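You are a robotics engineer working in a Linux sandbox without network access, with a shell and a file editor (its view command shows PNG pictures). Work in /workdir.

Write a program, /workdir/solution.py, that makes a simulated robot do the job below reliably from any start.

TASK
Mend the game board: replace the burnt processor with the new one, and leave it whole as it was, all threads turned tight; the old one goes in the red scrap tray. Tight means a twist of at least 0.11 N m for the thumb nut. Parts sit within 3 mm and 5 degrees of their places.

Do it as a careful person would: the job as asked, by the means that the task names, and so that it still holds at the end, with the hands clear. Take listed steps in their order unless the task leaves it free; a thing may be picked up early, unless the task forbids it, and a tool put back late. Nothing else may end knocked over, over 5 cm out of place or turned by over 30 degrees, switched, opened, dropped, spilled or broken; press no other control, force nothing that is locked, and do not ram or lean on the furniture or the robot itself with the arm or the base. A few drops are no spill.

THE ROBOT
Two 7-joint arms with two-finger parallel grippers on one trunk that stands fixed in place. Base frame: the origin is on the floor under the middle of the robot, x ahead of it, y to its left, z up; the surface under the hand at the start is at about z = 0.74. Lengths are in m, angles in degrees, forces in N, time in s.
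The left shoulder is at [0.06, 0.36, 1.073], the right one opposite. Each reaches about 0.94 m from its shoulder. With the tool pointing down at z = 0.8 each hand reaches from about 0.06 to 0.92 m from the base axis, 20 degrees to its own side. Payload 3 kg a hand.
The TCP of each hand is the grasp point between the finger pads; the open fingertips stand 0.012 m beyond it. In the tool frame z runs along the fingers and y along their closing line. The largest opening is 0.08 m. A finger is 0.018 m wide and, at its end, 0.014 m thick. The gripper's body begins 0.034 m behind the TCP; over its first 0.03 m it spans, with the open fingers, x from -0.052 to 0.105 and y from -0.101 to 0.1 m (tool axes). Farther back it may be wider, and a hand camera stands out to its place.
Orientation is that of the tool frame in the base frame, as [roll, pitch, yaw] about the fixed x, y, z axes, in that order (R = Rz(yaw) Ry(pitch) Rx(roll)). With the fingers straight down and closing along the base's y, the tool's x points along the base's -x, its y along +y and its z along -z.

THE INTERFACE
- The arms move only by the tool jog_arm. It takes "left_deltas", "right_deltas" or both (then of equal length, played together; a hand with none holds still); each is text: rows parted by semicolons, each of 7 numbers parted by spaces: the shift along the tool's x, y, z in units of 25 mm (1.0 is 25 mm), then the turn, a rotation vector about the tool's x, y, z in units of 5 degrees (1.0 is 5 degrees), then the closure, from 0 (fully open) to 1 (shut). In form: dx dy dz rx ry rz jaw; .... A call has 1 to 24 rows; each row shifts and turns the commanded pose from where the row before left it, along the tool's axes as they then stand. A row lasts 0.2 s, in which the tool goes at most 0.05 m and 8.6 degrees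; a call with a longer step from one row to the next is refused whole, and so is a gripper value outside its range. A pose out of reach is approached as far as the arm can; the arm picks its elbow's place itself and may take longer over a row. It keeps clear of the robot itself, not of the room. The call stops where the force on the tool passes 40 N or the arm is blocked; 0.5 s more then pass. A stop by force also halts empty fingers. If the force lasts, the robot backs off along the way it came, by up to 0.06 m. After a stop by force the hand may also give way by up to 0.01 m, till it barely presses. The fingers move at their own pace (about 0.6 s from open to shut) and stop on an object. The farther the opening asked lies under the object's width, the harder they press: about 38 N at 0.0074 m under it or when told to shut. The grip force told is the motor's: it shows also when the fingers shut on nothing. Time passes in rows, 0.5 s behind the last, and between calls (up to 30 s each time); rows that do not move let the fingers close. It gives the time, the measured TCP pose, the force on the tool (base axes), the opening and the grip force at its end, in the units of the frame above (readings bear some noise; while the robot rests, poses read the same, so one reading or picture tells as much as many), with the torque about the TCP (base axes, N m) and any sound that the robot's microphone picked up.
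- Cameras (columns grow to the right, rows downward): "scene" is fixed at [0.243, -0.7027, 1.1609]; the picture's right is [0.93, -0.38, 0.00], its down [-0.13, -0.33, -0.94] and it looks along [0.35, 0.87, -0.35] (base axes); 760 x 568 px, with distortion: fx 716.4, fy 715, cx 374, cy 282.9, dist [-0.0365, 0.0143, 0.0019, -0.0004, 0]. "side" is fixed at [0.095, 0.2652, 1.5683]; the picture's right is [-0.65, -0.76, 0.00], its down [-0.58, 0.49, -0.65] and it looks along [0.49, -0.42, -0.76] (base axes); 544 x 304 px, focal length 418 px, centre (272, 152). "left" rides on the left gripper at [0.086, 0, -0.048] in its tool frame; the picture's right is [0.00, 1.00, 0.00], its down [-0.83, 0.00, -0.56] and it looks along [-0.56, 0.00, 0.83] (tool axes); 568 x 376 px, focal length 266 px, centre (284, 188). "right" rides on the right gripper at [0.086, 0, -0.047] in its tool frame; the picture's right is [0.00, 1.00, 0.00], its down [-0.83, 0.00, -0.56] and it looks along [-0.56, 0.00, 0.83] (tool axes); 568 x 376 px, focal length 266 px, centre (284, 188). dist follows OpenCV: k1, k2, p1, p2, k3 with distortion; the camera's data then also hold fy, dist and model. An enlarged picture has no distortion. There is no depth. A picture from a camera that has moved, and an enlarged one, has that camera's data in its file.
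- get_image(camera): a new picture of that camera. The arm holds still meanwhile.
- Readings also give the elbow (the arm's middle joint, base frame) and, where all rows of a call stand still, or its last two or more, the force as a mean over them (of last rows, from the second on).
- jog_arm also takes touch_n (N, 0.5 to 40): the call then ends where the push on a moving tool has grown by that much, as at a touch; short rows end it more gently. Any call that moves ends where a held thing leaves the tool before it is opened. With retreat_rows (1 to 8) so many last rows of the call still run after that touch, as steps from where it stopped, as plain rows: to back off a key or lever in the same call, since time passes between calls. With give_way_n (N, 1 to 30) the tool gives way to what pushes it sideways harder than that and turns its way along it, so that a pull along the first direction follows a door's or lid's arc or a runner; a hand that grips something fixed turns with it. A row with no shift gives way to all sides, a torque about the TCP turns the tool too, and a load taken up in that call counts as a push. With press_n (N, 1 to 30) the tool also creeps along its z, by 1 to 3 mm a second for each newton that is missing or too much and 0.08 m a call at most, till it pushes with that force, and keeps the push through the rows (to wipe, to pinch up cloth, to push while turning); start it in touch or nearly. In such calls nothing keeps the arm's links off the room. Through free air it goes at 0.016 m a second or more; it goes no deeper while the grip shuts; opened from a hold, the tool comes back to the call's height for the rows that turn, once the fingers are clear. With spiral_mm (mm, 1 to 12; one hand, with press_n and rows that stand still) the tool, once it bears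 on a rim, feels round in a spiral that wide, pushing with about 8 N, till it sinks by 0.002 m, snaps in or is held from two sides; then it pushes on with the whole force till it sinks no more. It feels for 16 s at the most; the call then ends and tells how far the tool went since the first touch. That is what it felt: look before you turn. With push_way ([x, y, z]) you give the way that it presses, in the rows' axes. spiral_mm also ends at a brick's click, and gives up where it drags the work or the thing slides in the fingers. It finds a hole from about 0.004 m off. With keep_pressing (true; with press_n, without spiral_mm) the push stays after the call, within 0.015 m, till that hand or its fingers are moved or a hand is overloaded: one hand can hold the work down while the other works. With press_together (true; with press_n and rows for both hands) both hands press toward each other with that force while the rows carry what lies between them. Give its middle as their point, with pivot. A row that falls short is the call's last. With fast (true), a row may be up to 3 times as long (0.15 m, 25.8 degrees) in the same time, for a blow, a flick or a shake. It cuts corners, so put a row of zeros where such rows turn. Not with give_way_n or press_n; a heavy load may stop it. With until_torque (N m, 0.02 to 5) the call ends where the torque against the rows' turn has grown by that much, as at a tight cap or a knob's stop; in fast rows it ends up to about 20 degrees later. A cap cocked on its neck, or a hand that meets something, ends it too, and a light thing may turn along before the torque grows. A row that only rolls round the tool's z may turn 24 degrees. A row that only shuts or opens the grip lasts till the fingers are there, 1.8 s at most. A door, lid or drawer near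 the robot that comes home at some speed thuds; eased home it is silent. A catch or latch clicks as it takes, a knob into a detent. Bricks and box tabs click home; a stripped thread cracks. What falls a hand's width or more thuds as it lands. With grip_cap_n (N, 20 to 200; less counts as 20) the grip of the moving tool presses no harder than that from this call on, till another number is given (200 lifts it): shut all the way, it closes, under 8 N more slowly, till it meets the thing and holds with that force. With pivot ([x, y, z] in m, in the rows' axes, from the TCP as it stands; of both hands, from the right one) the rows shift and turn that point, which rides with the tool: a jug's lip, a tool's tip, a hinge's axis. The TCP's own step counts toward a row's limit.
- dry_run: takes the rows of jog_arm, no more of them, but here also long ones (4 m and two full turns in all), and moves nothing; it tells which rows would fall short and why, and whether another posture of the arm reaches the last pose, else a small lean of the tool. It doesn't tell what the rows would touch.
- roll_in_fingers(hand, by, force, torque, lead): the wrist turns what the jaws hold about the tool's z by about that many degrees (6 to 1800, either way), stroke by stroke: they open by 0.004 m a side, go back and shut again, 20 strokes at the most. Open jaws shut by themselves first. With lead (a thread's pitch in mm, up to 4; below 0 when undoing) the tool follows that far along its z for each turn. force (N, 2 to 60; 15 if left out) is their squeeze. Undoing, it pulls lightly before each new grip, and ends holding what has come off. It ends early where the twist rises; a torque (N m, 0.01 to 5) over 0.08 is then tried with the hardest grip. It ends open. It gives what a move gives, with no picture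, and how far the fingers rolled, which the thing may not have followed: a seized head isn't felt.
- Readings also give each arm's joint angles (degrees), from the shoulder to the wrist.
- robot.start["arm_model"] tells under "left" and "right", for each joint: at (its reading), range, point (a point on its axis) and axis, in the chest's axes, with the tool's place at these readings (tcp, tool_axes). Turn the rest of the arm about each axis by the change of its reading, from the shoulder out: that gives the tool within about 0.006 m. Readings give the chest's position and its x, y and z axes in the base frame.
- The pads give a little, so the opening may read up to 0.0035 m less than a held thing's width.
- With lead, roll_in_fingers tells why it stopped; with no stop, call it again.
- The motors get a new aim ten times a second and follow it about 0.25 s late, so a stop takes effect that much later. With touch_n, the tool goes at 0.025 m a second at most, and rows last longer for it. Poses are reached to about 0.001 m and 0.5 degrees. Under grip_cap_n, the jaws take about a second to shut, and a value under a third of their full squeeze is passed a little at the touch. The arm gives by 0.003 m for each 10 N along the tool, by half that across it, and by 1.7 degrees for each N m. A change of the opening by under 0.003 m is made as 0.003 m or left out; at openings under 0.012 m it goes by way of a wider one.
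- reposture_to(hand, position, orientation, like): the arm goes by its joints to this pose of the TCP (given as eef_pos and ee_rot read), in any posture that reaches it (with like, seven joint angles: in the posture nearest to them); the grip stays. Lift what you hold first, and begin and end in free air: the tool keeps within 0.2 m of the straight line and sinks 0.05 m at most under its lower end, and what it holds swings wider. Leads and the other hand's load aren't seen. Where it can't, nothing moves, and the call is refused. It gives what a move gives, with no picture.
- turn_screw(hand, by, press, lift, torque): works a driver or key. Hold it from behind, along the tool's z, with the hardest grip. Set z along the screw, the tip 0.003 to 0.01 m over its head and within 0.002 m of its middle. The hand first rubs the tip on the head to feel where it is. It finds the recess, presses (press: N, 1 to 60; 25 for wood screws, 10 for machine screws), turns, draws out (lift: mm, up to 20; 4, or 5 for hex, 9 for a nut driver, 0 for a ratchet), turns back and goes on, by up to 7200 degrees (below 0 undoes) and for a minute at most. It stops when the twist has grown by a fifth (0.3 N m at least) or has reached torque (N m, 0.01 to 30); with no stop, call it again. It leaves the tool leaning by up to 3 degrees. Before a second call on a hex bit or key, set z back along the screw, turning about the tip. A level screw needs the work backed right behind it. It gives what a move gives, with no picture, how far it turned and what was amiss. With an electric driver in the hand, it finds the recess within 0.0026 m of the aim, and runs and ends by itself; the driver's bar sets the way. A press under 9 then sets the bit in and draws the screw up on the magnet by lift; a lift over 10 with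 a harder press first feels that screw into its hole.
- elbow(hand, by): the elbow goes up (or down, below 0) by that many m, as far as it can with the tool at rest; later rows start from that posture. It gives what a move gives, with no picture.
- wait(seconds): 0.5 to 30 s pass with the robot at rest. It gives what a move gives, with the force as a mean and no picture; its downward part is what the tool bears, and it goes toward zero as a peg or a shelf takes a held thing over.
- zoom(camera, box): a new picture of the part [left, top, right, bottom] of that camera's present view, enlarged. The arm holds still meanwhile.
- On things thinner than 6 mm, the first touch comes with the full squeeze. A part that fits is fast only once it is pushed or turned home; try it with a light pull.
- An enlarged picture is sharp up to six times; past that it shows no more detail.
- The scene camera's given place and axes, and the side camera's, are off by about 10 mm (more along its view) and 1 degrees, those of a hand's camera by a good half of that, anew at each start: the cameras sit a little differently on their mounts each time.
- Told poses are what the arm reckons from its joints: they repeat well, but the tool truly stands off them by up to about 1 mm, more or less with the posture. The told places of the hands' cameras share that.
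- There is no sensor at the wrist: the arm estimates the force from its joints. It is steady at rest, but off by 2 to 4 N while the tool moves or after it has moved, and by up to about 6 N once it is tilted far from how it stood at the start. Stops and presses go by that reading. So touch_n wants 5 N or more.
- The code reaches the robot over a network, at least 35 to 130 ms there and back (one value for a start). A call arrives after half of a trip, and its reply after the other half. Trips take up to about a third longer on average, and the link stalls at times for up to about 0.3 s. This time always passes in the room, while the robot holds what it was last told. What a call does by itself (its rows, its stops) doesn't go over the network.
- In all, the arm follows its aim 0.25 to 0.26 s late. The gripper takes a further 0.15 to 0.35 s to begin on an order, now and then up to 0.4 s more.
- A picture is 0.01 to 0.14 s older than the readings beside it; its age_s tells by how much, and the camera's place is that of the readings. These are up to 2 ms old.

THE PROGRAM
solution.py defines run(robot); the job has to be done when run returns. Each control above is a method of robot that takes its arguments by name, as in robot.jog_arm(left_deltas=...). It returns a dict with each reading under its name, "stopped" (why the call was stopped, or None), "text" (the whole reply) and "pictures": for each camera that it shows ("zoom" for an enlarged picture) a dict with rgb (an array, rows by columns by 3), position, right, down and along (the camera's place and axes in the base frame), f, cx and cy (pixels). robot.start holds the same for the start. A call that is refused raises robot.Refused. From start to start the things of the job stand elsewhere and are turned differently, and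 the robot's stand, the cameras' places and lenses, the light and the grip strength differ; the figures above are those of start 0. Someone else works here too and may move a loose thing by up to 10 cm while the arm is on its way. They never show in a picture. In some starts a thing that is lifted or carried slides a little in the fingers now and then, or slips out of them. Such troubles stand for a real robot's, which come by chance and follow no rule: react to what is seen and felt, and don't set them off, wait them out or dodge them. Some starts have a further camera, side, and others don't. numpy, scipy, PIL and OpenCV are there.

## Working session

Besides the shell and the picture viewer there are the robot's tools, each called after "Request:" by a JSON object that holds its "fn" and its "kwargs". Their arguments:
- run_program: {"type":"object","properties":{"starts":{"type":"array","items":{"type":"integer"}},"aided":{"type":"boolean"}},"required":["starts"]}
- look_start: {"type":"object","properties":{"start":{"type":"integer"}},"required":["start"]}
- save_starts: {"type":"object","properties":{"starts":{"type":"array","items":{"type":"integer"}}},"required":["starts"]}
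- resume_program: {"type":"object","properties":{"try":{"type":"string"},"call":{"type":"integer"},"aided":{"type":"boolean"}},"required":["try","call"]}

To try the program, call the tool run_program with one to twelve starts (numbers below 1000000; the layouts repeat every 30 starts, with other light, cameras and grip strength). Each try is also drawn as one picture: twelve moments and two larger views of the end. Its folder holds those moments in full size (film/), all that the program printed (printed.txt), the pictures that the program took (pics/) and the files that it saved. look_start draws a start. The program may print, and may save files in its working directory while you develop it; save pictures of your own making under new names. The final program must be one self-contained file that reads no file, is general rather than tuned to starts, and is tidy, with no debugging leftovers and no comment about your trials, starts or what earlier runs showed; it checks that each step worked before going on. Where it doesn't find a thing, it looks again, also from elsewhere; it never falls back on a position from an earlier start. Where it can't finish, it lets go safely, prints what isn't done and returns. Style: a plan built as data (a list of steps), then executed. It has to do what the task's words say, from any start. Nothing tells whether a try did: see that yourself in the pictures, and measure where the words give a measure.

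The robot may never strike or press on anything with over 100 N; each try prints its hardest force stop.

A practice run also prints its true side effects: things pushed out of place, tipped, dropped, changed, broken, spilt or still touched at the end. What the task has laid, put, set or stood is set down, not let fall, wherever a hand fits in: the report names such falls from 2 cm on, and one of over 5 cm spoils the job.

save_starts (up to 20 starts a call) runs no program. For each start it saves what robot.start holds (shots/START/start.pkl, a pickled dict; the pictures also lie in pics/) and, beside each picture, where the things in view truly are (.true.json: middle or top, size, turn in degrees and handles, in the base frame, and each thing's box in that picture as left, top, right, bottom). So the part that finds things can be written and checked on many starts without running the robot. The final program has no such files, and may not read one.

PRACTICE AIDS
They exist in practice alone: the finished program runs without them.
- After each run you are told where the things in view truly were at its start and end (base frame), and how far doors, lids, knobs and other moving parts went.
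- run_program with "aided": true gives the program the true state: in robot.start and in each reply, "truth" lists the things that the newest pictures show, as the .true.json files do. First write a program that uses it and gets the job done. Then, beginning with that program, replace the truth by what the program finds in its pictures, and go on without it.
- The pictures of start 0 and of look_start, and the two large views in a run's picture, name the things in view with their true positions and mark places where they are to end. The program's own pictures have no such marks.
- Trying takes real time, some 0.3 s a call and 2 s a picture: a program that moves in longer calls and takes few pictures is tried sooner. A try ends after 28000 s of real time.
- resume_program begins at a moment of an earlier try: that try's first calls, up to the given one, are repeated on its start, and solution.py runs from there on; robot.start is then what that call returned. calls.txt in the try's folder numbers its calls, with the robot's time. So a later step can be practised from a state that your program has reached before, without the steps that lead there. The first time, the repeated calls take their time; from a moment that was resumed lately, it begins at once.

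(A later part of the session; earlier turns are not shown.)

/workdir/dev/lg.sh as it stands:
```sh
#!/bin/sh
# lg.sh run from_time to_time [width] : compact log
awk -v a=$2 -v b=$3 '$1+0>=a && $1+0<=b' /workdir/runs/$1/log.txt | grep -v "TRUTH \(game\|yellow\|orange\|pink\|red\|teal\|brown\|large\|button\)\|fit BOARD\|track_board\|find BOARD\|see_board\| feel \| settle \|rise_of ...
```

Request:
{"fn": "run_program", "kwargs": {"starts": [0,1,2,3,4,5,6,7,9,26,28,29], "aided": true}}

```text
start 0: the program ran to its end; ended at 1132 s after 758 calls; force stops 0; side effects: none; picture: runs/019_start0/film.png
truly, at the start (base frame, m): game board middle [0.487, -0.017, 0.776], turned -90.0 degrees; heat sink middle [0.487, 0.003, 0.775], turned -90.0 degrees; cooling fan middle [0.486, 0.003, 0.792], turned -90.0 degrees; fan guard middle [0.486, 0.003, 0.803], turned -90.0 degrees; new processor middle [0.6, -0.254, 0.756], turned -66.0 degrees; thumb nut middle [0.466, 0.023, 0.811], turned -90.0 degrees; thumb nut middle [0.507, -0.017, 0.811], turned -90.0 degrees; burnt processor middle [0.487, 0.003, 0.761], turned -90.0 degrees; game scrap top [0.587, 0.248, 0.744], turned -109.0 degrees; red scrap tray middle [0.587, 0.248, 0.755], turned -109.0 degrees; pink spares tray middle [0.6, -0.254, 0.755], turned -66.0 degrees; game board leaflet middle [0.824, -0.029, 0.873], turned -78.0 degrees; yellow cloth middle [0.639, 0.487, 0.756], its own corners [[0.615, 0.555, 0.741], [0.564, 0.472, 0.741], [0.694, 0.367, 0.741], [0.734, 0.545, 0.741]], 34% lying open; orange t-shirt middle [0.649, -0.53, 0.77], its own corners (two of the hem, then the upper outer ends) [[0.571, -0.509, 0.742], [0.638, -0.559, 0.745], [0.636, -0.615, 0.741], [0.593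, -0.441, 0.741]], the middle of its top edge [0.746, -0.555, 0.749], 18% lying open
truly, at the end (base frame, m): game board middle [0.485, -0.013, 0.776], turned -90.0 degrees; heat sink middle [0.485, 0.006, 0.775], turned -90.0 degrees; cooling fan middle [0.484, 0.006, 0.792], turned -90.0 degrees; fan guard middle [0.484, 0.007, 0.802], turned -90.0 degrees; new processor middle [0.485, 0.007, 0.761], turned -91.0 degrees; thumb nut middle [0.465, 0.026, 0.811], turned 158.0 degrees; thumb nut middle [0.505, -0.013, 0.811], turned 150.0 degrees; burnt processor middle [0.585, 0.248, 0.748], turned -109.0 degrees; game scrap top [0.587, 0.248, 0.744], turned -109.0 degrees; yellow cloth middle [0.639, 0.487, 0.756], its own corners [[0.615, 0.555, 0.741], [0.564, 0.472, 0.741], [0.694, 0.367, 0.741], [0.734, 0.545, 0.741]], 34% lying open; red scrap tray middle [0.587, 0.248, 0.755], turned -109.0 degrees; pink spares tray middle [0.6, -0.254, 0.755], turned -66.0 degrees; orange t-shirt middle [0.649, -0.53, 0.77], its own corners (two of the hem, then the upper outer ends) [[0.571, -0.509, 0.742], [0.638, -0.559, 0.745], [0.636, -0.615, 0.741], [0.593, -0.441, 0.741]], the middle of its top edge [0.746, -0.555, 0.749], 18% lying open; teal handheld middle [0.57, 0.66, 0.749], turned 0.0 degrees; brown mailer right inner wall middle [0.426, 0.72, 0.741], turned to 0.0 degrees (shut 90.0, open 0.0); brown mailer right wall top middle [0.426, 0.752, 0.741], turned to 0.0 degrees (shut 90.0, open 0.0)
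truly, parts that move: brown mailer right inner wall turns from 90 (shut) to 0 (open) degrees: 0 at the start, 0 to 0 on the way, 0 at the end; brown mailer right wall top turns from 90 (shut) to 0 (open) degrees: 0 at the start, 0 to 0 on the way, 0 at the end
  trouble: the first nut slipped out of the hand
  (let go of the new processor at t=492)
  trouble: the new processor slipped out of the hand
  (let go of the heat sink at t=552)
  trouble: the heat sink slipped out of the hand
  trouble: the grip missed the heat sink
  trouble: the heat sink slipped out of the hand
  (let go of the second nut at t=949)
  trouble: the second nut slipped out of the hand
The board is mended.
sim time 1132, calls 758

start 1: the program ran to its end; ended at 874 s after 588 calls; force stops 0; side effects: none; picture: runs/019_start1/film.png
truly, at the start (base frame, m): game board middle [0.496, -0.065, 0.776], turned -122.0 degrees; heat sink middle [0.507, -0.048, 0.775], turned -122.0 degrees; cooling fan middle [0.506, -0.048, 0.792], turned -122.0 degrees; fan guard middle [0.507, -0.048, 0.803], turned -122.0 degrees; new processor middle [0.604, -0.427, 0.756], turned -85.0 degrees; thumb nut middle [0.5, -0.021, 0.811], turned -122.0 degrees; thumb nut middle [0.513, -0.076, 0.811], turned -122.0 degrees; burnt processor middle [0.507, -0.048, 0.761], turned -122.0 degrees; game scrap top [0.608, 0.19, 0.744], turned -86.0 degrees; pink spares tray middle [0.604, -0.427, 0.755], turned -85.0 degrees; red scrap tray middle [0.608, 0.19, 0.755], turned -86.0 degrees; yellow cloth middle [0.639, 0.387, 0.756], its own corners [[0.615, 0.455, 0.741], [0.564, 0.372, 0.741], [0.694, 0.267, 0.741], [0.734, 0.445, 0.741]], 34% lying open; orange t-shirt middle [0.649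, -0.63, 0.77], its own corners (two of the hem, then the upper outer ends) [[0.571, -0.609, 0.742], [0.638, -0.659, 0.745], [0.636, -0.715, 0.741], [0.593, -0.541, 0.741]], the middle of its top edge [0.746, -0.655, 0.749], 18% lying open; game board leaflet middle [0.846, -0.207, 0.873], turned -90.0 degrees
truly, at the end (base frame, m): game board middle [0.496, -0.065, 0.776], turned -121.0 degrees; heat sink middle [0.506, -0.048, 0.775], turned -122.0 degrees; cooling fan middle [0.506, -0.048, 0.792], turned -122.0 degrees; fan guard middle [0.506, -0.048, 0.802], turned -122.0 degrees; new processor middle [0.506, -0.048, 0.761], turned -123.0 degrees; thumb nut middle [0.5, -0.02, 0.811], turned 113.0 degrees; thumb nut middle [0.513, -0.075, 0.811], turned 104.0 degrees; burnt processor middle [0.609, 0.192, 0.748], turned -84.0 degrees; game scrap top [0.608, 0.19, 0.744], turned -86.0 degrees; pink spares tray middle [0.604, -0.427, 0.755], turned -85.0 degrees; yellow cloth middle [0.639, 0.387, 0.756], its own corners [[0.615, 0.455, 0.741], [0.564, 0.372, 0.741], [0.694, 0.267, 0.741], [0.734, 0.445, 0.741]], 34% lying open; teal handheld middle [0.57, 0.56, 0.749], turned 0.0 degrees; brown mailer right inner wall middle [0.426, 0.62, 0.741], turned to 0.0 degrees (shut 90.0, open 0.0); red scrap tray middle [0.608, 0.19, 0.755], turned -86.0 degrees; brown mailer right outer wall middle [0.426, 0.685, 0.741], turned to -0.0 degrees (shut 90.0, open 0.0); orange t-shirt middle [0.649, -0.63, 0.77], its own corners (two of the hem, then the upper outer ends) [[0.571, -0.609, 0.742], [0.638, -0.659, 0.745], [0.636, -0.715, 0.741], [0.593, -0.541, 0.741]], the middle of its top edge [0.746, -0.655, 0.749], 18% lying open
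truly, parts that move: brown mailer right inner wall turns from 90 (shut) to 0 (open) degrees: 0 at the start, 0 to 0 on the way, 0 at the end; brown mailer right outer wall turns from 90 (shut) to 0 (open) degrees: -0 at the start, -0 to -0 on the way, -0 at the end; brown mailer right front ear turns from 90 (shut) to 0 (open) degrees: -0 at the start, -0 to -0 on the way, -0 at the end; brown mailer right back ear turns from 90 (shut) to 0 (open) degrees: 0 at the start, 0 to 0 on the way, 0 at the end
  (let go of the fan at t=297)
  (let go of the heat sink at t=456)
  trouble: the heat sink slipped out of the hand
  (let go of the fan at t=502)
  trouble: the fan slipped out of the hand
The board is mended.
sim time 874, calls 588

start 2: the program ran to its end; ended at 913 s after 620 calls; force stops 0; side effects: none; picture: runs/019_start2/film.png
truly, at the start (base frame, m): game board middle [0.517, 0.112, 0.776], turned -56.0 degrees; heat sink middle [0.506, 0.129, 0.775], turned -56.0 degrees; cooling fan middle [0.506, 0.129, 0.792], turned -56.0 degrees; fan guard middle [0.506, 0.129, 0.803], turned -56.0 degrees; new processor middle [0.548, -0.217, 0.756], turned -111.0 degrees; thumb nut middle [0.478, 0.134, 0.811], turned -56.0 degrees; thumb nut middle [0.534, 0.124, 0.811], turned -56.0 degrees; burnt processor middle [0.506, 0.129, 0.761], turned -56.0 degrees; game scrap top [0.565, 0.336, 0.744], turned -100.0 degrees; pink spares tray middle [0.548, -0.217, 0.755], turned -111.0 degrees; red scrap tray middle [0.565, 0.336, 0.755], turned -100.0 degrees; yellow cloth middle [0.59, 0.536, 0.756], its own corners [[0.565, 0.605, 0.741], [0.514, 0.522, 0.741], [0.644, 0.417, 0.741], [0.684, 0.595, 0.741]], 34% lying open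; game board leaflet middle [0.837, 0.139, 0.873], turned -86.0 degrees; orange t-shirt middle [0.598, -0.48, 0.77], its own corners (two of the hem, then the upper outer ends) [[0.521, -0.46, 0.742], [0.588, -0.509, 0.745], [0.586, -0.566, 0.741], [0.543, -0.391, 0.741]], the middle of its top edge [0.696, -0.505, 0.749], 18% lying open; teal handheld middle [0.52, 0.71, 0.749], turned 0.0 degrees
truly, at the end (base frame, m): game board middle [0.515, 0.116, 0.776], turned -56.0 degrees; heat sink middle [0.504, 0.133, 0.775], turned -56.0 degrees; cooling fan middle [0.504, 0.132, 0.792], turned -56.0 degrees; fan guard middle [0.503, 0.132, 0.802], turned -56.0 degrees; new processor middle [0.503, 0.132, 0.761], turned -57.0 degrees; thumb nut middle [0.476, 0.138, 0.811], turned 147.0 degrees; thumb nut middle [0.531, 0.127, 0.811], turned -67.0 degrees; burnt processor middle [0.557, 0.336, 0.748], turned -102.0 degrees; game scrap top [0.565, 0.336, 0.744], turned -100.0 degrees; red scrap tray middle [0.565, 0.336, 0.755], turned -100.0 degrees; orange t-shirt middle [0.598, -0.48, 0.77], its own corners (two of the hem, then the upper outer ends) [[0.521, -0.46, 0.742], [0.588, -0.509, 0.745], [0.586, -0.566, 0.741], [0.543, -0.391, 0.741]], the middle of its top edge [0.696, -0.505, 0.749], 18% lying open; yellow cloth middle [0.59, 0.536, 0.756], its own corners [[0.565, 0.605, 0.741], [0.514, 0.522, 0.741], [0.644, 0.417, 0.741], [0.684, 0.595, 0.741]], 34% lying open; pink spares tray middle [0.548, -0.217, 0.755], turned -111.0 degrees; teal handheld middle [0.52, 0.71, 0.749], turned 0.0 degrees
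  (let go of the burnt processor at t=365)
  trouble: the burnt processor slipped out of the hand
  (let go of the heat sink at t=503)
  trouble: the heat sink slipped out of the hand
  (let go of the fan at t=587)
  trouble: the fan slipped out of the hand
The board is mended.
sim time 913, calls 620

start 3: the program ran to its end; ended at 980 s after 662 calls; force stops 0; side effects: none; picture: runs/019_start3/film.png
truly, at the start (base frame, m): game board middle [0.687, 0.075, 0.776], turned -108.0 degrees; heat sink middle [0.693, 0.094, 0.775], turned -108.0 degrees; cooling fan middle [0.693, 0.094, 0.792], turned -108.0 degrees; fan guard middle [0.693, 0.094, 0.803], turned -108.0 degrees; new processor middle [0.759, -0.267, 0.756], turned -108.0 degrees; thumb nut middle [0.68, 0.119, 0.811], turned -108.0 degrees; thumb nut middle [0.706, 0.069, 0.811], turned -108.0 degrees; burnt processor middle [0.693, 0.094, 0.761], turned -108.0 degrees; game scrap top [0.741, 0.287, 0.744], turned -85.0 degrees; pink spares tray middle [0.759, -0.267, 0.755], turned -108.0 degrees; red scrap tray middle [0.741, 0.287, 0.755], turned -85.0 degrees
truly, at the end (base frame, m): game board middle [0.686, 0.075, 0.776], turned -108.0 degrees; heat sink middle [0.691, 0.095, 0.775], turned -108.0 degrees; cooling fan middle [0.692, 0.094, 0.792], turned -108.0 degrees; fan guard middle [0.692, 0.095, 0.802], turned -108.0 degrees; new processor middle [0.692, 0.095, 0.761], turned -108.0 degrees; thumb nut middle [0.679, 0.12, 0.811], turned 50.0 degrees; thumb nut middle [0.705, 0.069, 0.811], turned -165.0 degrees; burnt processor middle [0.743, 0.287, 0.748], turned -84.0 degrees; game scrap top [0.741, 0.287, 0.744], turned -85.0 degrees;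 red scrap tray middle [0.741, 0.287, 0.755], turned -85.0 degrees; pink spares tray middle [0.759, -0.267, 0.755], turned -108.0 degrees
truly, parts that move: brown mailer right inner wall turns from 90 (shut) to 0 (open) degrees: 0 at the start, 0 to 0 on the way, 0 at the end
  (let go of the fan at t=296)
  trouble: the fan slipped out of the hand
  (let go of the heat sink at t=394)
  trouble: the heat sink slipped out of the hand
  (let go of the new processor at t=511)
  trouble: the new processor slipped out of the hand
The board is mended.
sim time 980, calls 662

start 4: the program ran to its end; ended at 813 s after 517 calls; force stops 0; side effects: none; picture: runs/019_start4/film.png
truly, at the start (base frame, m): game board middle [0.556, 0.015, 0.776], turned -124.0 degrees; heat sink middle [0.567, 0.032, 0.775], turned -124.0 degrees; cooling fan middle [0.567, 0.032, 0.792], turned -124.0 degrees; fan guard middle [0.567, 0.032, 0.803], turned -124.0 degrees; new processor middle [0.598, -0.192, 0.756], turned -90.0 degrees; thumb nut middle [0.562, 0.06, 0.811], turned -124.0 degrees; thumb nut middle [0.572, 0.004, 0.811], turned -124.0 degrees; burnt processor middle [0.567, 0.032, 0.761], turned -124.0 degrees; game scrap top [0.605, 0.272, 0.744], turned -118.0 degrees; red scrap tray middle [0.605, 0.272, 0.755], turned -118.0 degrees; pink spares tray middle [0.598, -0.192, 0.755], turned -90.0 degrees; yellow cloth middle [0.64, 0.536, 0.756], its own corners [[0.615, 0.605, 0.741], [0.564, 0.522, 0.741], [0.694, 0.417, 0.741], [0.734, 0.595, 0.741]], 34% lying open; game board leaflet middle [0.874, -0.015, 0.873], turned -96.0 degrees; orange t-shirt middle [0.648, -0.48, 0.77], its own corners (two of the hem, then the upper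 outer ends) [[0.571, -0.46, 0.742], [0.638, -0.509, 0.745], [0.636, -0.566, 0.741], [0.593, -0.391, 0.741]], the middle of its top edge [0.746, -0.505, 0.749], 18% lying open
truly, at the end (base frame, m): game board middle [0.553, 0.017, 0.776], turned -123.0 degrees; heat sink middle [0.564, 0.034, 0.775], turned -124.0 degrees; cooling fan middle [0.564, 0.034, 0.792], turned -123.0 degrees; fan guard middle [0.564, 0.034, 0.802], turned -123.0 degrees; new processor middle [0.564, 0.034, 0.761], turned -123.0 degrees; thumb nut middle [0.558, 0.061, 0.811], turned -35.0 degrees; thumb nut middle [0.57, 0.006, 0.811], turned 118.0 degrees; burnt processor middle [0.61, 0.269, 0.748], turned -115.0 degrees; game scrap top [0.605, 0.272, 0.744], turned -118.0 degrees; orange t-shirt middle [0.648, -0.48, 0.77], its own corners (two of the hem, then the upper outer ends) [[0.571, -0.46, 0.742], [0.638, -0.509, 0.745], [0.636, -0.566, 0.741], [0.593, -0.391, 0.741]], the middle of its top edge [0.746, -0.505, 0.749], 18% lying open; red scrap tray middle [0.605, 0.272, 0.755], turned -118.0 degrees; yellow cloth middle [0.64, 0.536, 0.756], its own corners [[0.615, 0.605, 0.741], [0.564, 0.522, 0.741], [0.694, 0.417, 0.741], [0.734, 0.595, 0.741]], 34% lying open; pink spares tray middle [0.598, -0.192, 0.755], turned -90.0 degrees; teal handheld middle [0.57, 0.71, 0.749], turned 0.0 degrees
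truly, parts that move: brown mailer right inner wall turns from 90 (shut) to 0 (open) degrees: 0 at the start, 0 to 0 on the way, 0 at the end
  (let go of the fan guard at t=532)
  trouble: the fan guard slipped out of the hand
The board is mended.
sim time 813, calls 517

start 5: the program ran to its end; ended at 838 s after 535 calls; force stops 0; side effects: none; picture: runs/019_start5/film.png
truly, at the start (base frame, m): game board middle [0.664, 0.017, 0.776], turned -93.0 degrees; heat sink middle [0.665, 0.037, 0.775], turned -93.0 degrees; cooling fan middle [0.665, 0.037, 0.792], turned -93.0 degrees; fan guard middle [0.665, 0.038, 0.803], turned -93.0 degrees; new processor middle [0.648, -0.214, 0.756], turned -69.0 degrees; thumb nut middle [0.646, 0.058, 0.811], turned -93.0 degrees; thumb nut middle [0.684, 0.016, 0.811], turned -93.0 degrees; game scrap top [0.665, 0.313, 0.744], turned -91.0 degrees; pink spares tray middle [0.648, -0.214, 0.755], turned -69.0 degrees; red scrap tray middle [0.665, 0.313, 0.755], turned -91.0 degrees; orange t-shirt middle [0.699, -0.43, 0.77], its own corners (two of the hem, then the upper outer ends) [[0.621, -0.409, 0.742], [0.688, -0.459, 0.745], [0.686, -0.515, 0.741], [0.643, -0.341, 0.741]], the middle of its top edge [0.796, -0.455, 0.749], 18% lying open
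truly, at the end (base frame, m): game board middle [0.664, 0.018, 0.776], turned -93.0 degrees; heat sink middle [0.665, 0.038, 0.775], turned -93.0 degrees; cooling fan middle [0.664, 0.038, 0.792], turned -93.0 degrees; fan guard middle [0.665, 0.038, 0.802], turned -93.0 degrees; new processor middle [0.664, 0.039, 0.761], turned -93.0 degrees; thumb nut middle [0.646, 0.059, 0.811], turned 174.0 degrees; thumb nut middle [0.684, 0.017, 0.811], turned -24.0 degrees; burnt processor middle [0.664, 0.313, 0.748], turned -90.0 degrees; game scrap top [0.665, 0.313, 0.744], turned -91.0 degrees; orange t-shirt middle [0.699, -0.43, 0.77], its own corners (two of the hem, then the upper outer ends) [[0.621, -0.409, 0.742], [0.688, -0.459, 0.745], [0.686, -0.515, 0.741], [0.643, -0.341, 0.741]], the middle of its top edge [0.796, -0.455, 0.749], 18% lying open; red scrap tray middle [0.665, 0.313, 0.755], turned -91.0 degrees; pink spares tray middle [0.648, -0.214, 0.755], turned -69.0 degrees; yellow cloth middle [0.689, 0.587, 0.756], its own corners [[0.665, 0.655, 0.741], [0.614, 0.572, 0.741], [0.744, 0.467, 0.741], [0.784, 0.645, 0.741]], 34% lying open
The board is mended.
sim time 838, calls 535

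start 6: the program ran to its end; ended at 1014 s after 633 calls; force stops 0; side effects: none; picture: runs/019_start6/film.png
truly, at the start (base frame, m): game board middle [0.634, 0.035, 0.776], turned -98.0 degrees; heat sink middle [0.636, 0.055, 0.775], turned -98.0 degrees; cooling fan middle [0.636, 0.055, 0.792], turned -98.0 degrees; fan guard middle [0.636, 0.055, 0.803], turned -98.0 degrees; new processor middle [0.602, -0.282, 0.756], turned -95.0 degrees; thumb nut middle [0.619, 0.077, 0.811], turned -98.0 degrees; thumb nut middle [0.653, 0.032, 0.811], turned -98.0 degrees; game scrap top [0.612, 0.268, 0.744], turned -102.0 degrees; pink spares tray middle [0.602, -0.282, 0.755], turned -95.0 degrees; red scrap tray middle [0.612, 0.268, 0.755], turned -102.0 degrees; orange t-shirt middle [0.649, -0.53, 0.77], its own corners (two of the hem, then the upper outer ends) [[0.571, -0.509, 0.742], [0.638, -0.559, 0.745], [0.636, -0.615, 0.741], [0.593, -0.441, 0.741]], the middle of its top edge [0.746, -0.555, 0.749], 18% lying open; yellow cloth middle [0.639, 0.487, 0.756], its own corners [[0.615, 0.555, 0.741], [0.564, 0.472, 0.741], [0.694, 0.367, 0.741], [0.734, 0.545, 0.741]], 34% lying open; game board leaflet middle [0.892, -0.012, 0.873], turned -76.0 degrees
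truly, at the end (base frame, m): game board middle [0.632, 0.036, 0.776], turned -98.0 degrees; heat sink middle [0.634, 0.056, 0.775], turned -98.0 degrees; cooling fan middle [0.635, 0.056, 0.792], turned -98.0 degrees; fan guard middle [0.634, 0.056, 0.802], turned -98.0 degrees; new processor middle [0.635, 0.056, 0.761], turned -98.0 degrees; thumb nut middle [0.618, 0.079, 0.811], turned 89.0 degrees; thumb nut middle [0.652, 0.034, 0.811], turned -10.0 degrees; game scrap top [0.612, 0.268, 0.744], turned -102.0 degrees; pink spares tray middle [0.602, -0.282, 0.755], turned -95.0 degrees; yellow cloth middle [0.639, 0.487, 0.756], its own corners [[0.615, 0.555, 0.741], [0.564, 0.472, 0.741], [0.694, 0.367, 0.741], [0.734, 0.545, 0.741]], 34% lying open; red scrap tray middle [0.612, 0.268, 0.755], turned -102.0 degrees; orange t-shirt middle [0.649, -0.53, 0.77], its own corners (two of the hem, then the upper outer ends) [[0.571, -0.509, 0.742], [0.638, -0.559, 0.745], [0.636, -0.615, 0.741], [0.593, -0.441, 0.741]], the middle of its top edge [0.746, -0.555, 0.749], 18% lying open; teal handheld middle [0.57, 0.66, 0.749], turned 0.0 degrees; brown mailer right inner wall middle [0.426, 0.72, 0.741], turned to 0.0 degrees (shut 90.0, open 0.0); brown mailer right wall top middle [0.426, 0.752, 0.741], turned to 0.0 degrees (shut 90.0, open 0.0)
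truly, parts that move: brown mailer right inner wall turns from 90 (shut) to 0 (open) degrees: 0 at the start, 0 to 0 on the way, 0 at the end; brown mailer right wall top turns from 90 (shut) to 0 (open) degrees: 0 at the start, 0 to 0 on the way, 0 at the end
  (let go of the second nut at t=282)
  trouble: the second nut slipped out of the hand
  (let go of the new processor at t=524)
  trouble: the new processor slipped out of the hand
  (let go of the heat sink at t=585)
  trouble: the heat sink slipped out of the hand
  trouble: the grip missed the second nut
The board is mended.
sim time 1014, calls 633

start 7: the program ran to its end; ended at 1047 s after 709 calls; force stops 0; side effects: none; picture: runs/019_start7/film.png
truly, at the start (base frame, m): game board middle [0.592, 0.072, 0.776], turned -81.0 degrees; heat sink middle [0.589, 0.092, 0.775], turned -81.0 degrees; cooling fan middle [0.589, 0.092, 0.792], turned -81.0 degrees; fan guard middle [0.589, 0.092, 0.803], turned -81.0 degrees; new processor middle [0.555, -0.31, 0.756], turned -120.0 degrees; thumb nut middle [0.566, 0.108, 0.811], turned -81.0 degrees; thumb nut middle [0.612, 0.075, 0.811], turned -81.0 degrees; burnt processor middle [0.589, 0.092, 0.761], turned -81.0 degrees; game scrap top [0.541, 0.271, 0.744], turned -79.0 degrees; red scrap tray middle [0.541, 0.271, 0.755], turned -79.0 degrees; yellow cloth middle [0.589, 0.487, 0.756], its own corners [[0.565, 0.555, 0.741], [0.514, 0.472, 0.741], [0.644, 0.367, 0.741], [0.684, 0.545, 0.741]], 34% lying open; pink spares tray middle [0.555, -0.31, 0.755], turned -120.0 degrees; game board leaflet middle [0.801, -0.044, 0.873], turned -90.0 degrees
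truly, at the end (base frame, m): game board middle [0.59, 0.072, 0.776], turned -81.0 degrees; heat sink middle [0.586, 0.092, 0.775], turned -81.0 degrees; cooling fan middle [0.587, 0.092, 0.792], turned -81.0 degrees; fan guard middle [0.587, 0.093, 0.802], turned -81.0 degrees; new processor middle [0.587, 0.092, 0.761], turned -81.0 degrees; thumb nut middle [0.564, 0.109, 0.811], turned 99.0 degrees; thumb nut middle [0.61, 0.076, 0.811], turned -123.0 degrees; burnt processor middle [0.543, 0.27, 0.748], turned -78.0 degrees; game scrap top [0.541, 0.271, 0.744], turned -79.0 degrees; pink spares tray middle [0.555, -0.31, 0.755], turned -120.0 degrees; yellow cloth middle [0.589, 0.487, 0.756], its own corners [[0.565, 0.555, 0.741], [0.514, 0.472, 0.741], [0.644, 0.367, 0.741], [0.684, 0.545, 0.741]], 34% lying open; red scrap tray middle [0.541, 0.271, 0.755], turned -79.0 degrees; orange t-shirt middle [0.599, -0.53, 0.77], its own corners (two of the hem, then the upper outer ends) [[0.521, -0.509, 0.742], [0.588, -0.559, 0.745], [0.586, -0.615, 0.741], [0.543, -0.441, 0.741]], the middle of its top edge [0.696, -0.555, 0.749], 18% lying open; teal handheld middle [0.52, 0.66, 0.749], turned 0.0 degrees; brown mailer right inner wall middle [0.376, 0.719, 0.741], turned to 0.0 degrees (shut 90.0, open 0.0)
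truly, parts that move: brown mailer right inner wall turns from 90 (shut) to 0 (open) degrees: 0 at the start, 0 to 0 on the way, 0 at the end; brown mailer right wall top turns from 90 (shut) to 0 (open) degrees: 0 at the start, 0 to 0 on the way, 0 at the end
  (let go of the first nut at t=141)
  trouble: the grip missed the heat sink
  (let go of the heat sink at t=484)
  trouble: the heat sink slipped out of the hand
  trouble: the heat sink slipped out of the hand
  (let go of the heat sink at t=599)
  trouble: the heat sink slipped out of the hand
  trouble: the heat sink slipped out of the hand
The board is mended.
sim time 1047, calls 709

start 9: the program ran to its end; ended at 3505 s after 2203 calls; force stops 0; side effects: none; picture: runs/019_start9/film.png
truly, at the start (base frame, m): game board middle [0.72, 0.02, 0.776], turned -95.0 degrees; heat sink middle [0.722, 0.04, 0.775], turned -95.0 degrees; cooling fan middle [0.722, 0.04, 0.792], turned -95.0 degrees; fan guard middle [0.722, 0.041, 0.803], turned -95.0 degrees; new processor middle [0.746, -0.315, 0.756], turned -93.0 degrees; thumb nut middle [0.704, 0.062, 0.811], turned -95.0 degrees; thumb nut middle [0.74, 0.019, 0.811], turned -95.0 degrees; burnt processor middle [0.722, 0.04, 0.761], turned -95.0 degrees; game scrap top [0.751, 0.214, 0.744], turned -81.0 degrees; red scrap tray middle [0.751, 0.214, 0.755], turned -81.0 degrees; pink spares tray middle [0.746, -0.315, 0.755], turned -93.0 degrees
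truly, at the end (base frame, m): game board middle [0.72, 0.02, 0.776], turned -95.0 degrees; heat sink middle [0.641, -0.008, 0.76], turned -5.0 degrees; cooling fan middle [0.53, 0.179, 0.747], turned -95.0 degrees; fan guard middle [0.561, -0.06, 0.743], turned -95.0 degrees; new processor middle [0.746, -0.315, 0.756], turned -93.0 degrees; thumb nut middle [0.562, 0.019, 0.745], turned -23.0 degrees; thumb nut middle [0.572, 0.1, 0.745], turned -36.0 degrees; burnt processor middle [0.722, 0.04, 0.761], turned -95.0 degrees; game scrap top [0.751, 0.214, 0.744], turned -81.0 degrees; pink spares tray middle [0.746, -0.315, 0.755], turned -93.0 degrees; teal handheld middle [0.72, 0.61, 0.749], turned 0.0 degrees; yellow cloth middle [0.789, 0.437, 0.756], its own corners [[0.765, 0.505, 0.741], [0.714, 0.422, 0.741], [0.844, 0.317, 0.741], [0.884, 0.495, 0.741]], 34% lying open
truly, parts that move: brown mailer right inner wall turns from 90 (shut) to 0 (open) degrees: 0 at the start, 0 to 0 on the way, 0 at the end; brown mailer right wall top turns from 90 (shut) to 0 (open) degrees: 0 at the start, 0 to 0 on the way, 0 at the end; brown mailer right front ear turns from 90 (shut) to 0 (open) degrees: -0 at the start, -0 to -0 on the way, -0 at the end; brown mailer right outer wall turns from 90 (shut) to 0 (open) degrees: -0 at the start, -0 to -0 on the way, -0 at the end
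  (let go of the first nut at t=138)
  trouble: the first nut slipped out of the hand
  (let go of the first nut at t=175)
  trouble: the first nut slipped out of the hand
  trouble: the second nut slipped out of the hand
  (let go of the fan guard at t=397)
  trouble: the fan guard slipped out of the hand
  trouble: the heat sink slipped out of the hand
  trouble: the heat sink is nowhere to be seen
  trouble: the heat sink is nowhere to be seen
  trouble: the heat sink is nowhere to be seen
  trouble: the heat sink is nowhere to be seen
  trouble: the heat sink is nowhere to be seen
  trouble: the heat sink is nowhere to be seen
  trouble: the heat sink is nowhere to be seen
Not done: take off the heat sink; put the burnt processor in the scrap tray; put in the new processor; put on the heat sink; put on the fan; put on the fan guard; screw the first nut tight; screw the second nut tight; take the hands away
sim time 3505, calls 2203

start 26: the program ran to its end; ended at 781 s after 495 calls; force stops 0; side effects: none; picture: runs/019_start26/film.png
truly, at the start (base frame, m): game board middle [0.609, 0.082, 0.776], turned -90.0 degrees; heat sink middle [0.609, 0.102, 0.775], turned -90.0 degrees; cooling fan middle [0.609, 0.102, 0.792], turned -90.0 degrees; fan guard middle [0.609, 0.103, 0.803], turned -90.0 degrees; new processor middle [0.608, -0.307, 0.756], turned -84.0 degrees; thumb nut middle [0.589, 0.122, 0.811], turned -90.0 degrees; thumb nut middle [0.629, 0.082, 0.811], turned -90.0 degrees; game scrap top [0.584, 0.294, 0.744], turned -118.0 degrees; red scrap tray middle [0.584, 0.294, 0.755], turned -118.0 degrees; pink spares tray middle [0.608, -0.307, 0.755], turned -84.0 degrees; game board leaflet middle [0.837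, -0.134, 0.873], turned -95.0 degrees; yellow cloth middle [0.639, 0.487, 0.756], its own corners [[0.615, 0.555, 0.741], [0.564, 0.472, 0.741], [0.694, 0.367, 0.741], [0.734, 0.545, 0.741]], 34% lying open
truly, at the end (base frame, m): game board middle [0.606, 0.084, 0.776], turned -89.0 degrees; heat sink middle [0.605, 0.103, 0.775], turned -89.0 degrees; cooling fan middle [0.606, 0.103, 0.792], turned -89.0 degrees; fan guard middle [0.605, 0.103, 0.802], turned -89.0 degrees; new processor middle [0.605, 0.104, 0.761], turned -90.0 degrees; thumb nut middle [0.585, 0.123, 0.811], turned 170.0 degrees; thumb nut middle [0.626, 0.084, 0.811], turned -168.0 degrees; burnt processor middle [0.587, 0.293, 0.748], turned -115.0 degrees; game scrap top [0.584, 0.294, 0.744], turned -118.0 degrees; red scrap tray middle [0.584, 0.294, 0.755], turned -118.0 degrees; pink spares tray middle [0.608, -0.307, 0.755], turned -84.0 degrees; yellow cloth middle [0.639, 0.487, 0.756], its own corners [[0.615, 0.555, 0.741], [0.564, 0.472, 0.741], [0.694, 0.367, 0.741], [0.734, 0.545, 0.741]], 34% lying open; orange t-shirt middle [0.649, -0.53, 0.77], its own corners (two of the hem, then the upper outer ends) [[0.571, -0.509, 0.742], [0.638, -0.559, 0.745], [0.636, -0.615, 0.741], [0.593, -0.441, 0.741]], the middle of its top edge [0.746, -0.555, 0.749], 18% lying open; teal handheld middle [0.57, 0.66, 0.749], turned 0.0 degrees; brown mailer right inner wall middle [0.426, 0.72, 0.741], turned to 0.0 degrees (shut 90.0, open 0.0); brown mailer right wall top middle [0.426, 0.752, 0.741], turned to 0.0 degrees (shut 90.0, open 0.0)
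truly, parts that move: brown mailer right inner wall turns from 90 (shut) to 0 (open) degrees: 0 at the start, 0 to 0 on the way, 0 at the end; brown mailer right wall top turns from 90 (shut) to 0 (open) degrees: 0 at the start, 0 to 0 on the way, 0 at the end
The board is mended.
sim time 781, calls 495

start 28: the program ran to its end; ended at 1055 s after 656 calls; force stops 1, the hardest at 40 N; side effects: none; picture: runs/019_start28/film.png
truly, at the start (base frame, m): game board middle [0.618, 0.107, 0.776], turned -73.0 degrees; heat sink middle [0.612, 0.126, 0.775], turned -73.0 degrees; cooling fan middle [0.612, 0.126, 0.792], turned -73.0 degrees; fan guard middle [0.612, 0.126, 0.803], turned -73.0 degrees; new processor middle [0.606, -0.268, 0.756], turned -114.0 degrees; thumb nut middle [0.587, 0.139, 0.811], turned -73.0 degrees; thumb nut middle [0.637, 0.113, 0.811], turned -73.0 degrees; burnt processor middle [0.612, 0.126, 0.761], turned -73.0 degrees; game scrap top [0.591, 0.356, 0.744], turned -85.0 degrees; red scrap tray middle [0.591, 0.356, 0.755], turned -85.0 degrees; pink spares tray middle [0.606, -0.268, 0.755], turned -114.0 degrees; game board leaflet middle [0.89, -0.078, 0.873], turned -104.0 degrees; yellow cloth middle [0.64, 0.536, 0.756], its own corners [[0.615, 0.605, 0.741], [0.564, 0.522, 0.741], [0.694, 0.417, 0.741], [0.734, 0.595, 0.741]], 34% lying open; orange t-shirt middle [0.648, -0.48, 0.77], its own corners (two of the hem, then the upper outer ends) [[0.571, -0.46, 0.742], [0.638, -0.509, 0.745], [0.636, -0.566, 0.741], [0.593, -0.391, 0.741]], the middle of its top edge [0.746, -0.505, 0.749], 18% lying open; teal handheld middle [0.57, 0.71, 0.749], turned 0.0 degrees
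truly, at the end (base frame, m): game board middle [0.615, 0.109, 0.776], turned -72.0 degrees; heat sink middle [0.609, 0.127, 0.775], turned -73.0 degrees; cooling fan middle [0.608, 0.128, 0.792], turned -72.0 degrees; fan guard middle [0.609, 0.128, 0.802], turned -72.0 degrees; new processor middle [0.608, 0.128, 0.761], turned -72.0 degrees; thumb nut middle [0.584, 0.141, 0.811], turned 71.0 degrees; thumb nut middle [0.634, 0.115, 0.811], turned -119.0 degrees; burnt processor middle [0.594, 0.355, 0.748], turned -84.0 degrees; game scrap top [0.591, 0.356, 0.744], turned -85.0 degrees; red scrap tray middle [0.591, 0.356, 0.755], turned -85.0 degrees; orange t-shirt middle [0.648, -0.48, 0.77], its own corners (two of the hem, then the upper outer ends) [[0.571, -0.46, 0.742], [0.638, -0.509, 0.745], [0.636, -0.566, 0.741], [0.593, -0.391, 0.741]], the middle of its top edge [0.746, -0.505, 0.749], 18% lying open; pink spares tray middle [0.606, -0.268, 0.755], turned -114.0 degrees; yellow cloth middle [0.64, 0.536, 0.756], its own corners [[0.615, 0.605, 0.741], [0.564, 0.522, 0.741], [0.694, 0.417, 0.741], [0.734, 0.595, 0.741]], 34% lying open; teal handheld middle [0.57, 0.71, 0.749], turned 0.0 degrees
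truly, parts that move: brown mailer right inner wall turns from 90 (shut) to 0 (open) degrees: 0 at the start, 0 to 0 on the way, 0 at the end
  (let go of the fan guard at t=279)
  trouble: the fan guard slipped out of the hand
  (let go of the fan guard at t=372)
  trouble: the fan guard slipped out of the hand
  trouble: the right arm was stopped on its way
  (let go of the new processor at t=596)
  trouble: the new processor slipped out of the hand
The board is mended.
sim time 1054, calls 656

start 29: the program ran to its end; ended at 886 s after 569 calls; force stops 0; side effects: none; picture: runs/019_start29/film.png
truly, at the start (base frame, m): game board middle [0.564, -0.008, 0.776], turned -75.0 degrees; heat sink middle [0.559, 0.011, 0.775], turned -75.0 degrees; cooling fan middle [0.559, 0.011, 0.792], turned -74.0 degrees; fan guard middle [0.559, 0.011, 0.803], turned -74.0 degrees; new processor middle [0.606, -0.311, 0.756], turned -79.0 degrees; thumb nut middle [0.534, 0.025, 0.811], turned -75.0 degrees; thumb nut middle [0.584, -0.003, 0.811], turned -75.0 degrees; burnt processor middle [0.559, 0.011, 0.761], turned -75.0 degrees; game scrap top [0.584, 0.191, 0.744], turned -87.0 degrees; pink spares tray middle [0.606, -0.311, 0.755], turned -79.0 degrees; red scrap tray middle [0.584, 0.191, 0.755], turned -87.0 degrees; yellow cloth middle [0.639, 0.437, 0.756], its own corners [[0.615, 0.505, 0.741], [0.564, 0.422, 0.741], [0.694, 0.317, 0.741], [0.734, 0.495, 0.741]], 34% lying open; game board leaflet middle [0.859, 0.02, 0.873], turned -81.0 degrees; orange t-shirt middle [0.649, -0.58, 0.77], its own corners (two of the hem, then the upper outer ends) [[0.571, -0.559, 0.742], [0.638, -0.609, 0.745], [0.636, -0.665, 0.741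], [0.593, -0.491, 0.741]], the middle of its top edge [0.746, -0.605, 0.749], 18% lying open
truly, at the end (base frame, m): game board middle [0.56, -0.007, 0.776], turned -74.0 degrees; heat sink middle [0.554, 0.012, 0.775], turned -74.0 degrees; cooling fan middle [0.555, 0.011, 0.792], turned -74.0 degrees; fan guard middle [0.554, 0.012, 0.802], turned -74.0 degrees; new processor middle [0.555, 0.012, 0.761], turned -74.0 degrees; thumb nut middle [0.53, 0.026, 0.811], turned 134.0 degrees; thumb nut middle [0.58, -0.001, 0.811], turned 150.0 degrees; burnt processor middle [0.585, 0.192, 0.748], turned -84.0 degrees; game scrap top [0.584, 0.191, 0.744], turned -87.0 degrees; yellow cloth middle [0.639, 0.437, 0.756], its own corners [[0.615, 0.505, 0.741], [0.564, 0.422, 0.741], [0.694, 0.317, 0.741], [0.734, 0.495, 0.741]], 34% lying open; pink spares tray middle [0.606, -0.311, 0.755], turned -79.0 degrees; teal handheld middle [0.57, 0.61, 0.749], turned 0.0 degrees; red scrap tray middle [0.584, 0.191, 0.755], turned -87.0 degrees; orange t-shirt middle [0.649, -0.58, 0.77], its own corners (two of the hem, then the upper outer ends) [[0.571, -0.559, 0.742], [0.638, -0.609, 0.745], [0.636, -0.665, 0.741], [0.593, -0.491, 0.741]], the middle of its top edge [0.746, -0.605, 0.749], 18% lying open; brown mailer right inner wall middle [0.426, 0.67, 0.741], turned to 0.0 degrees (shut 90.0, open 0.0); brown mailer right outer wall middle [0.426, 0.735, 0.741], turned to -0.0 degrees (shut 90.0, open 0.0)
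truly, parts that move: brown mailer right inner wall turns from 90 (shut) to 0 (open) degrees: 0 at the start, 0 to 0 on the way, 0 at the end; brown mailer right outer wall turns from 90 (shut) to 0 (open) degrees: -0 at the start, -0 to -0 on the way, -0 at the end; brown mailer right wall top turns from 90 (shut) to 0 (open) degrees: 0 at the start, 0 to 0 on the way, 0 at the end; brown mailer right front ear turns from 90 (shut) to 0 (open) degrees: -0 at the start, -0 to -0 on the way, -0 at the end
  trouble: the grip missed the heat sink
  (let go of the second nut at t=770)
The board is mended.
sim time 886, calls 569
```

```bash
cd /workdir; grep -n "heat sink" runs/019_start9/log.txt | head -30 | cut -c1-200; t=$(grep "!! bring Trouble the heat sink slipped" runs/019_start9/log.txt | head -1 | awk '{print $1}'); echo $t; dev/lg.sh 019_start9 $(echo "$t-8"|bc) $(echo "$t+110"|bc) 170 | head -90
```

```text
2:   0.0    0       TRUTH heat sink1 [722, 40, 775] yaw -5 tilt 0
760: 511.1  330 bring heat sink mat
761: 511.1  330   locate left <heat sink seat>
762: 511.1  330     see_seated left <heat sink seat>
773: 515.6  334       examine left view334 <heat sink seat> (722.3 39.4 765.3 y-4.9 t0.0) [0.002 0.002 0.001 0.017 0.017 0.035]
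777: 515.6  335   located <heat sink seat> (722.9 39.6 765.3 y-4.9 t0.0)
778: 515.6  335   pick left <heat sink seat> mat
779: 515.6  335     plan_grasp left <heat sink seat> mat
791: 523.9  341     lift left <heat sink seat> (0.5 0.0 -18.3 y0.0 t0.0)
796: 527.3  342   park left <heat sink hand>
797: 527.3  342     free_spot <heat sink hand> 0.0700 => (502.7 89.9 740.0 y-4.9 t0.0) cpu0.0
798: 527.3  342     set_down left <heat sink hand> (502.7 89.9 740.0 y-4.9 t0.0) mat 0.0000
799: 527.3  342       choose left <heat sink hand> [[1.0000 (502.7 89.9 758.3 y175.1 t0.0) 0.0640] [0.8333 (502.7 89.9  => [(502.7 89.9 758.3 y-4.9 t0.0) 0.0640] cpu0.0
801: 528.5  343     !! set_down Trouble the heat sink slipped out of the hand
802: 528.5  343   !! park Trouble the heat sink slipped out of the hand
803: 528.5  343 !! bring Trouble the heat sink slipped out of the hand
810: 529.9  344 bring heat sink mat
811: 529.9  344   locate left <heat sink loose>
812: 529.9  344     trace left <heat sink loose>
817: 532.6  348               TRUTH heat sink1 [641, -8, 760] yaw 85 tilt 152
846: 536.0  371       inspect left <heat sink loose> (637.4 -8.5 767.5 y72.2 t152.3)
857: 586.3  383       inspect left <heat sink loose> (666.3 97.5 778.7 y86.4 t124.9)
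891: 606.6  419       inspect left <heat sink loose> (698.6 112.7 763.6 y-4.9 t6.2)
902: 658.7  431       inspect left <heat sink loose> (775.3 105.1 754.8 y52.8 t164.1)
935: 678.0  466       inspect left <heat sink loose> (777.7 75.3 797.3 y-172.3 t155.9)
946: 735.3  478       inspect left <heat sink loose> (767.2 80.3 816.0 y-33.9 t146.1)
973: 757.4  507       inspect left <heat sink loose> (691.2 214.9 801.1 y89.6 t169.6)
999: 794.3  535       inspect left <heat sink loose> (561.7 -59.6 745.0 y-137.7 t176.6)
1011: 823.8  547       inspect left <heat sink loose> (640.6 -6.1 762.4 y-175.9 t134.7)
1043: 846.7  581       inspect left <heat sink loose> (732.0 189.7 765.0 y-110.2 t161.1)
528.5bash: bc: command not found
bash: bc: command not found
```

```bash
cd /workdir; t=$(grep "!! bring Trouble the right arm was" runs/019_start28/log.txt | head -1 | awk '{print $1}'); echo $t; dev/lg.sh 019_start28 $(echo "$t-45"|bc) $(echo "$t+25"|bc) 190 | grep -v "guesses\|fit " | head -90
```

```text
387.0bash: bc: command not found
bash: bc: command not found
```

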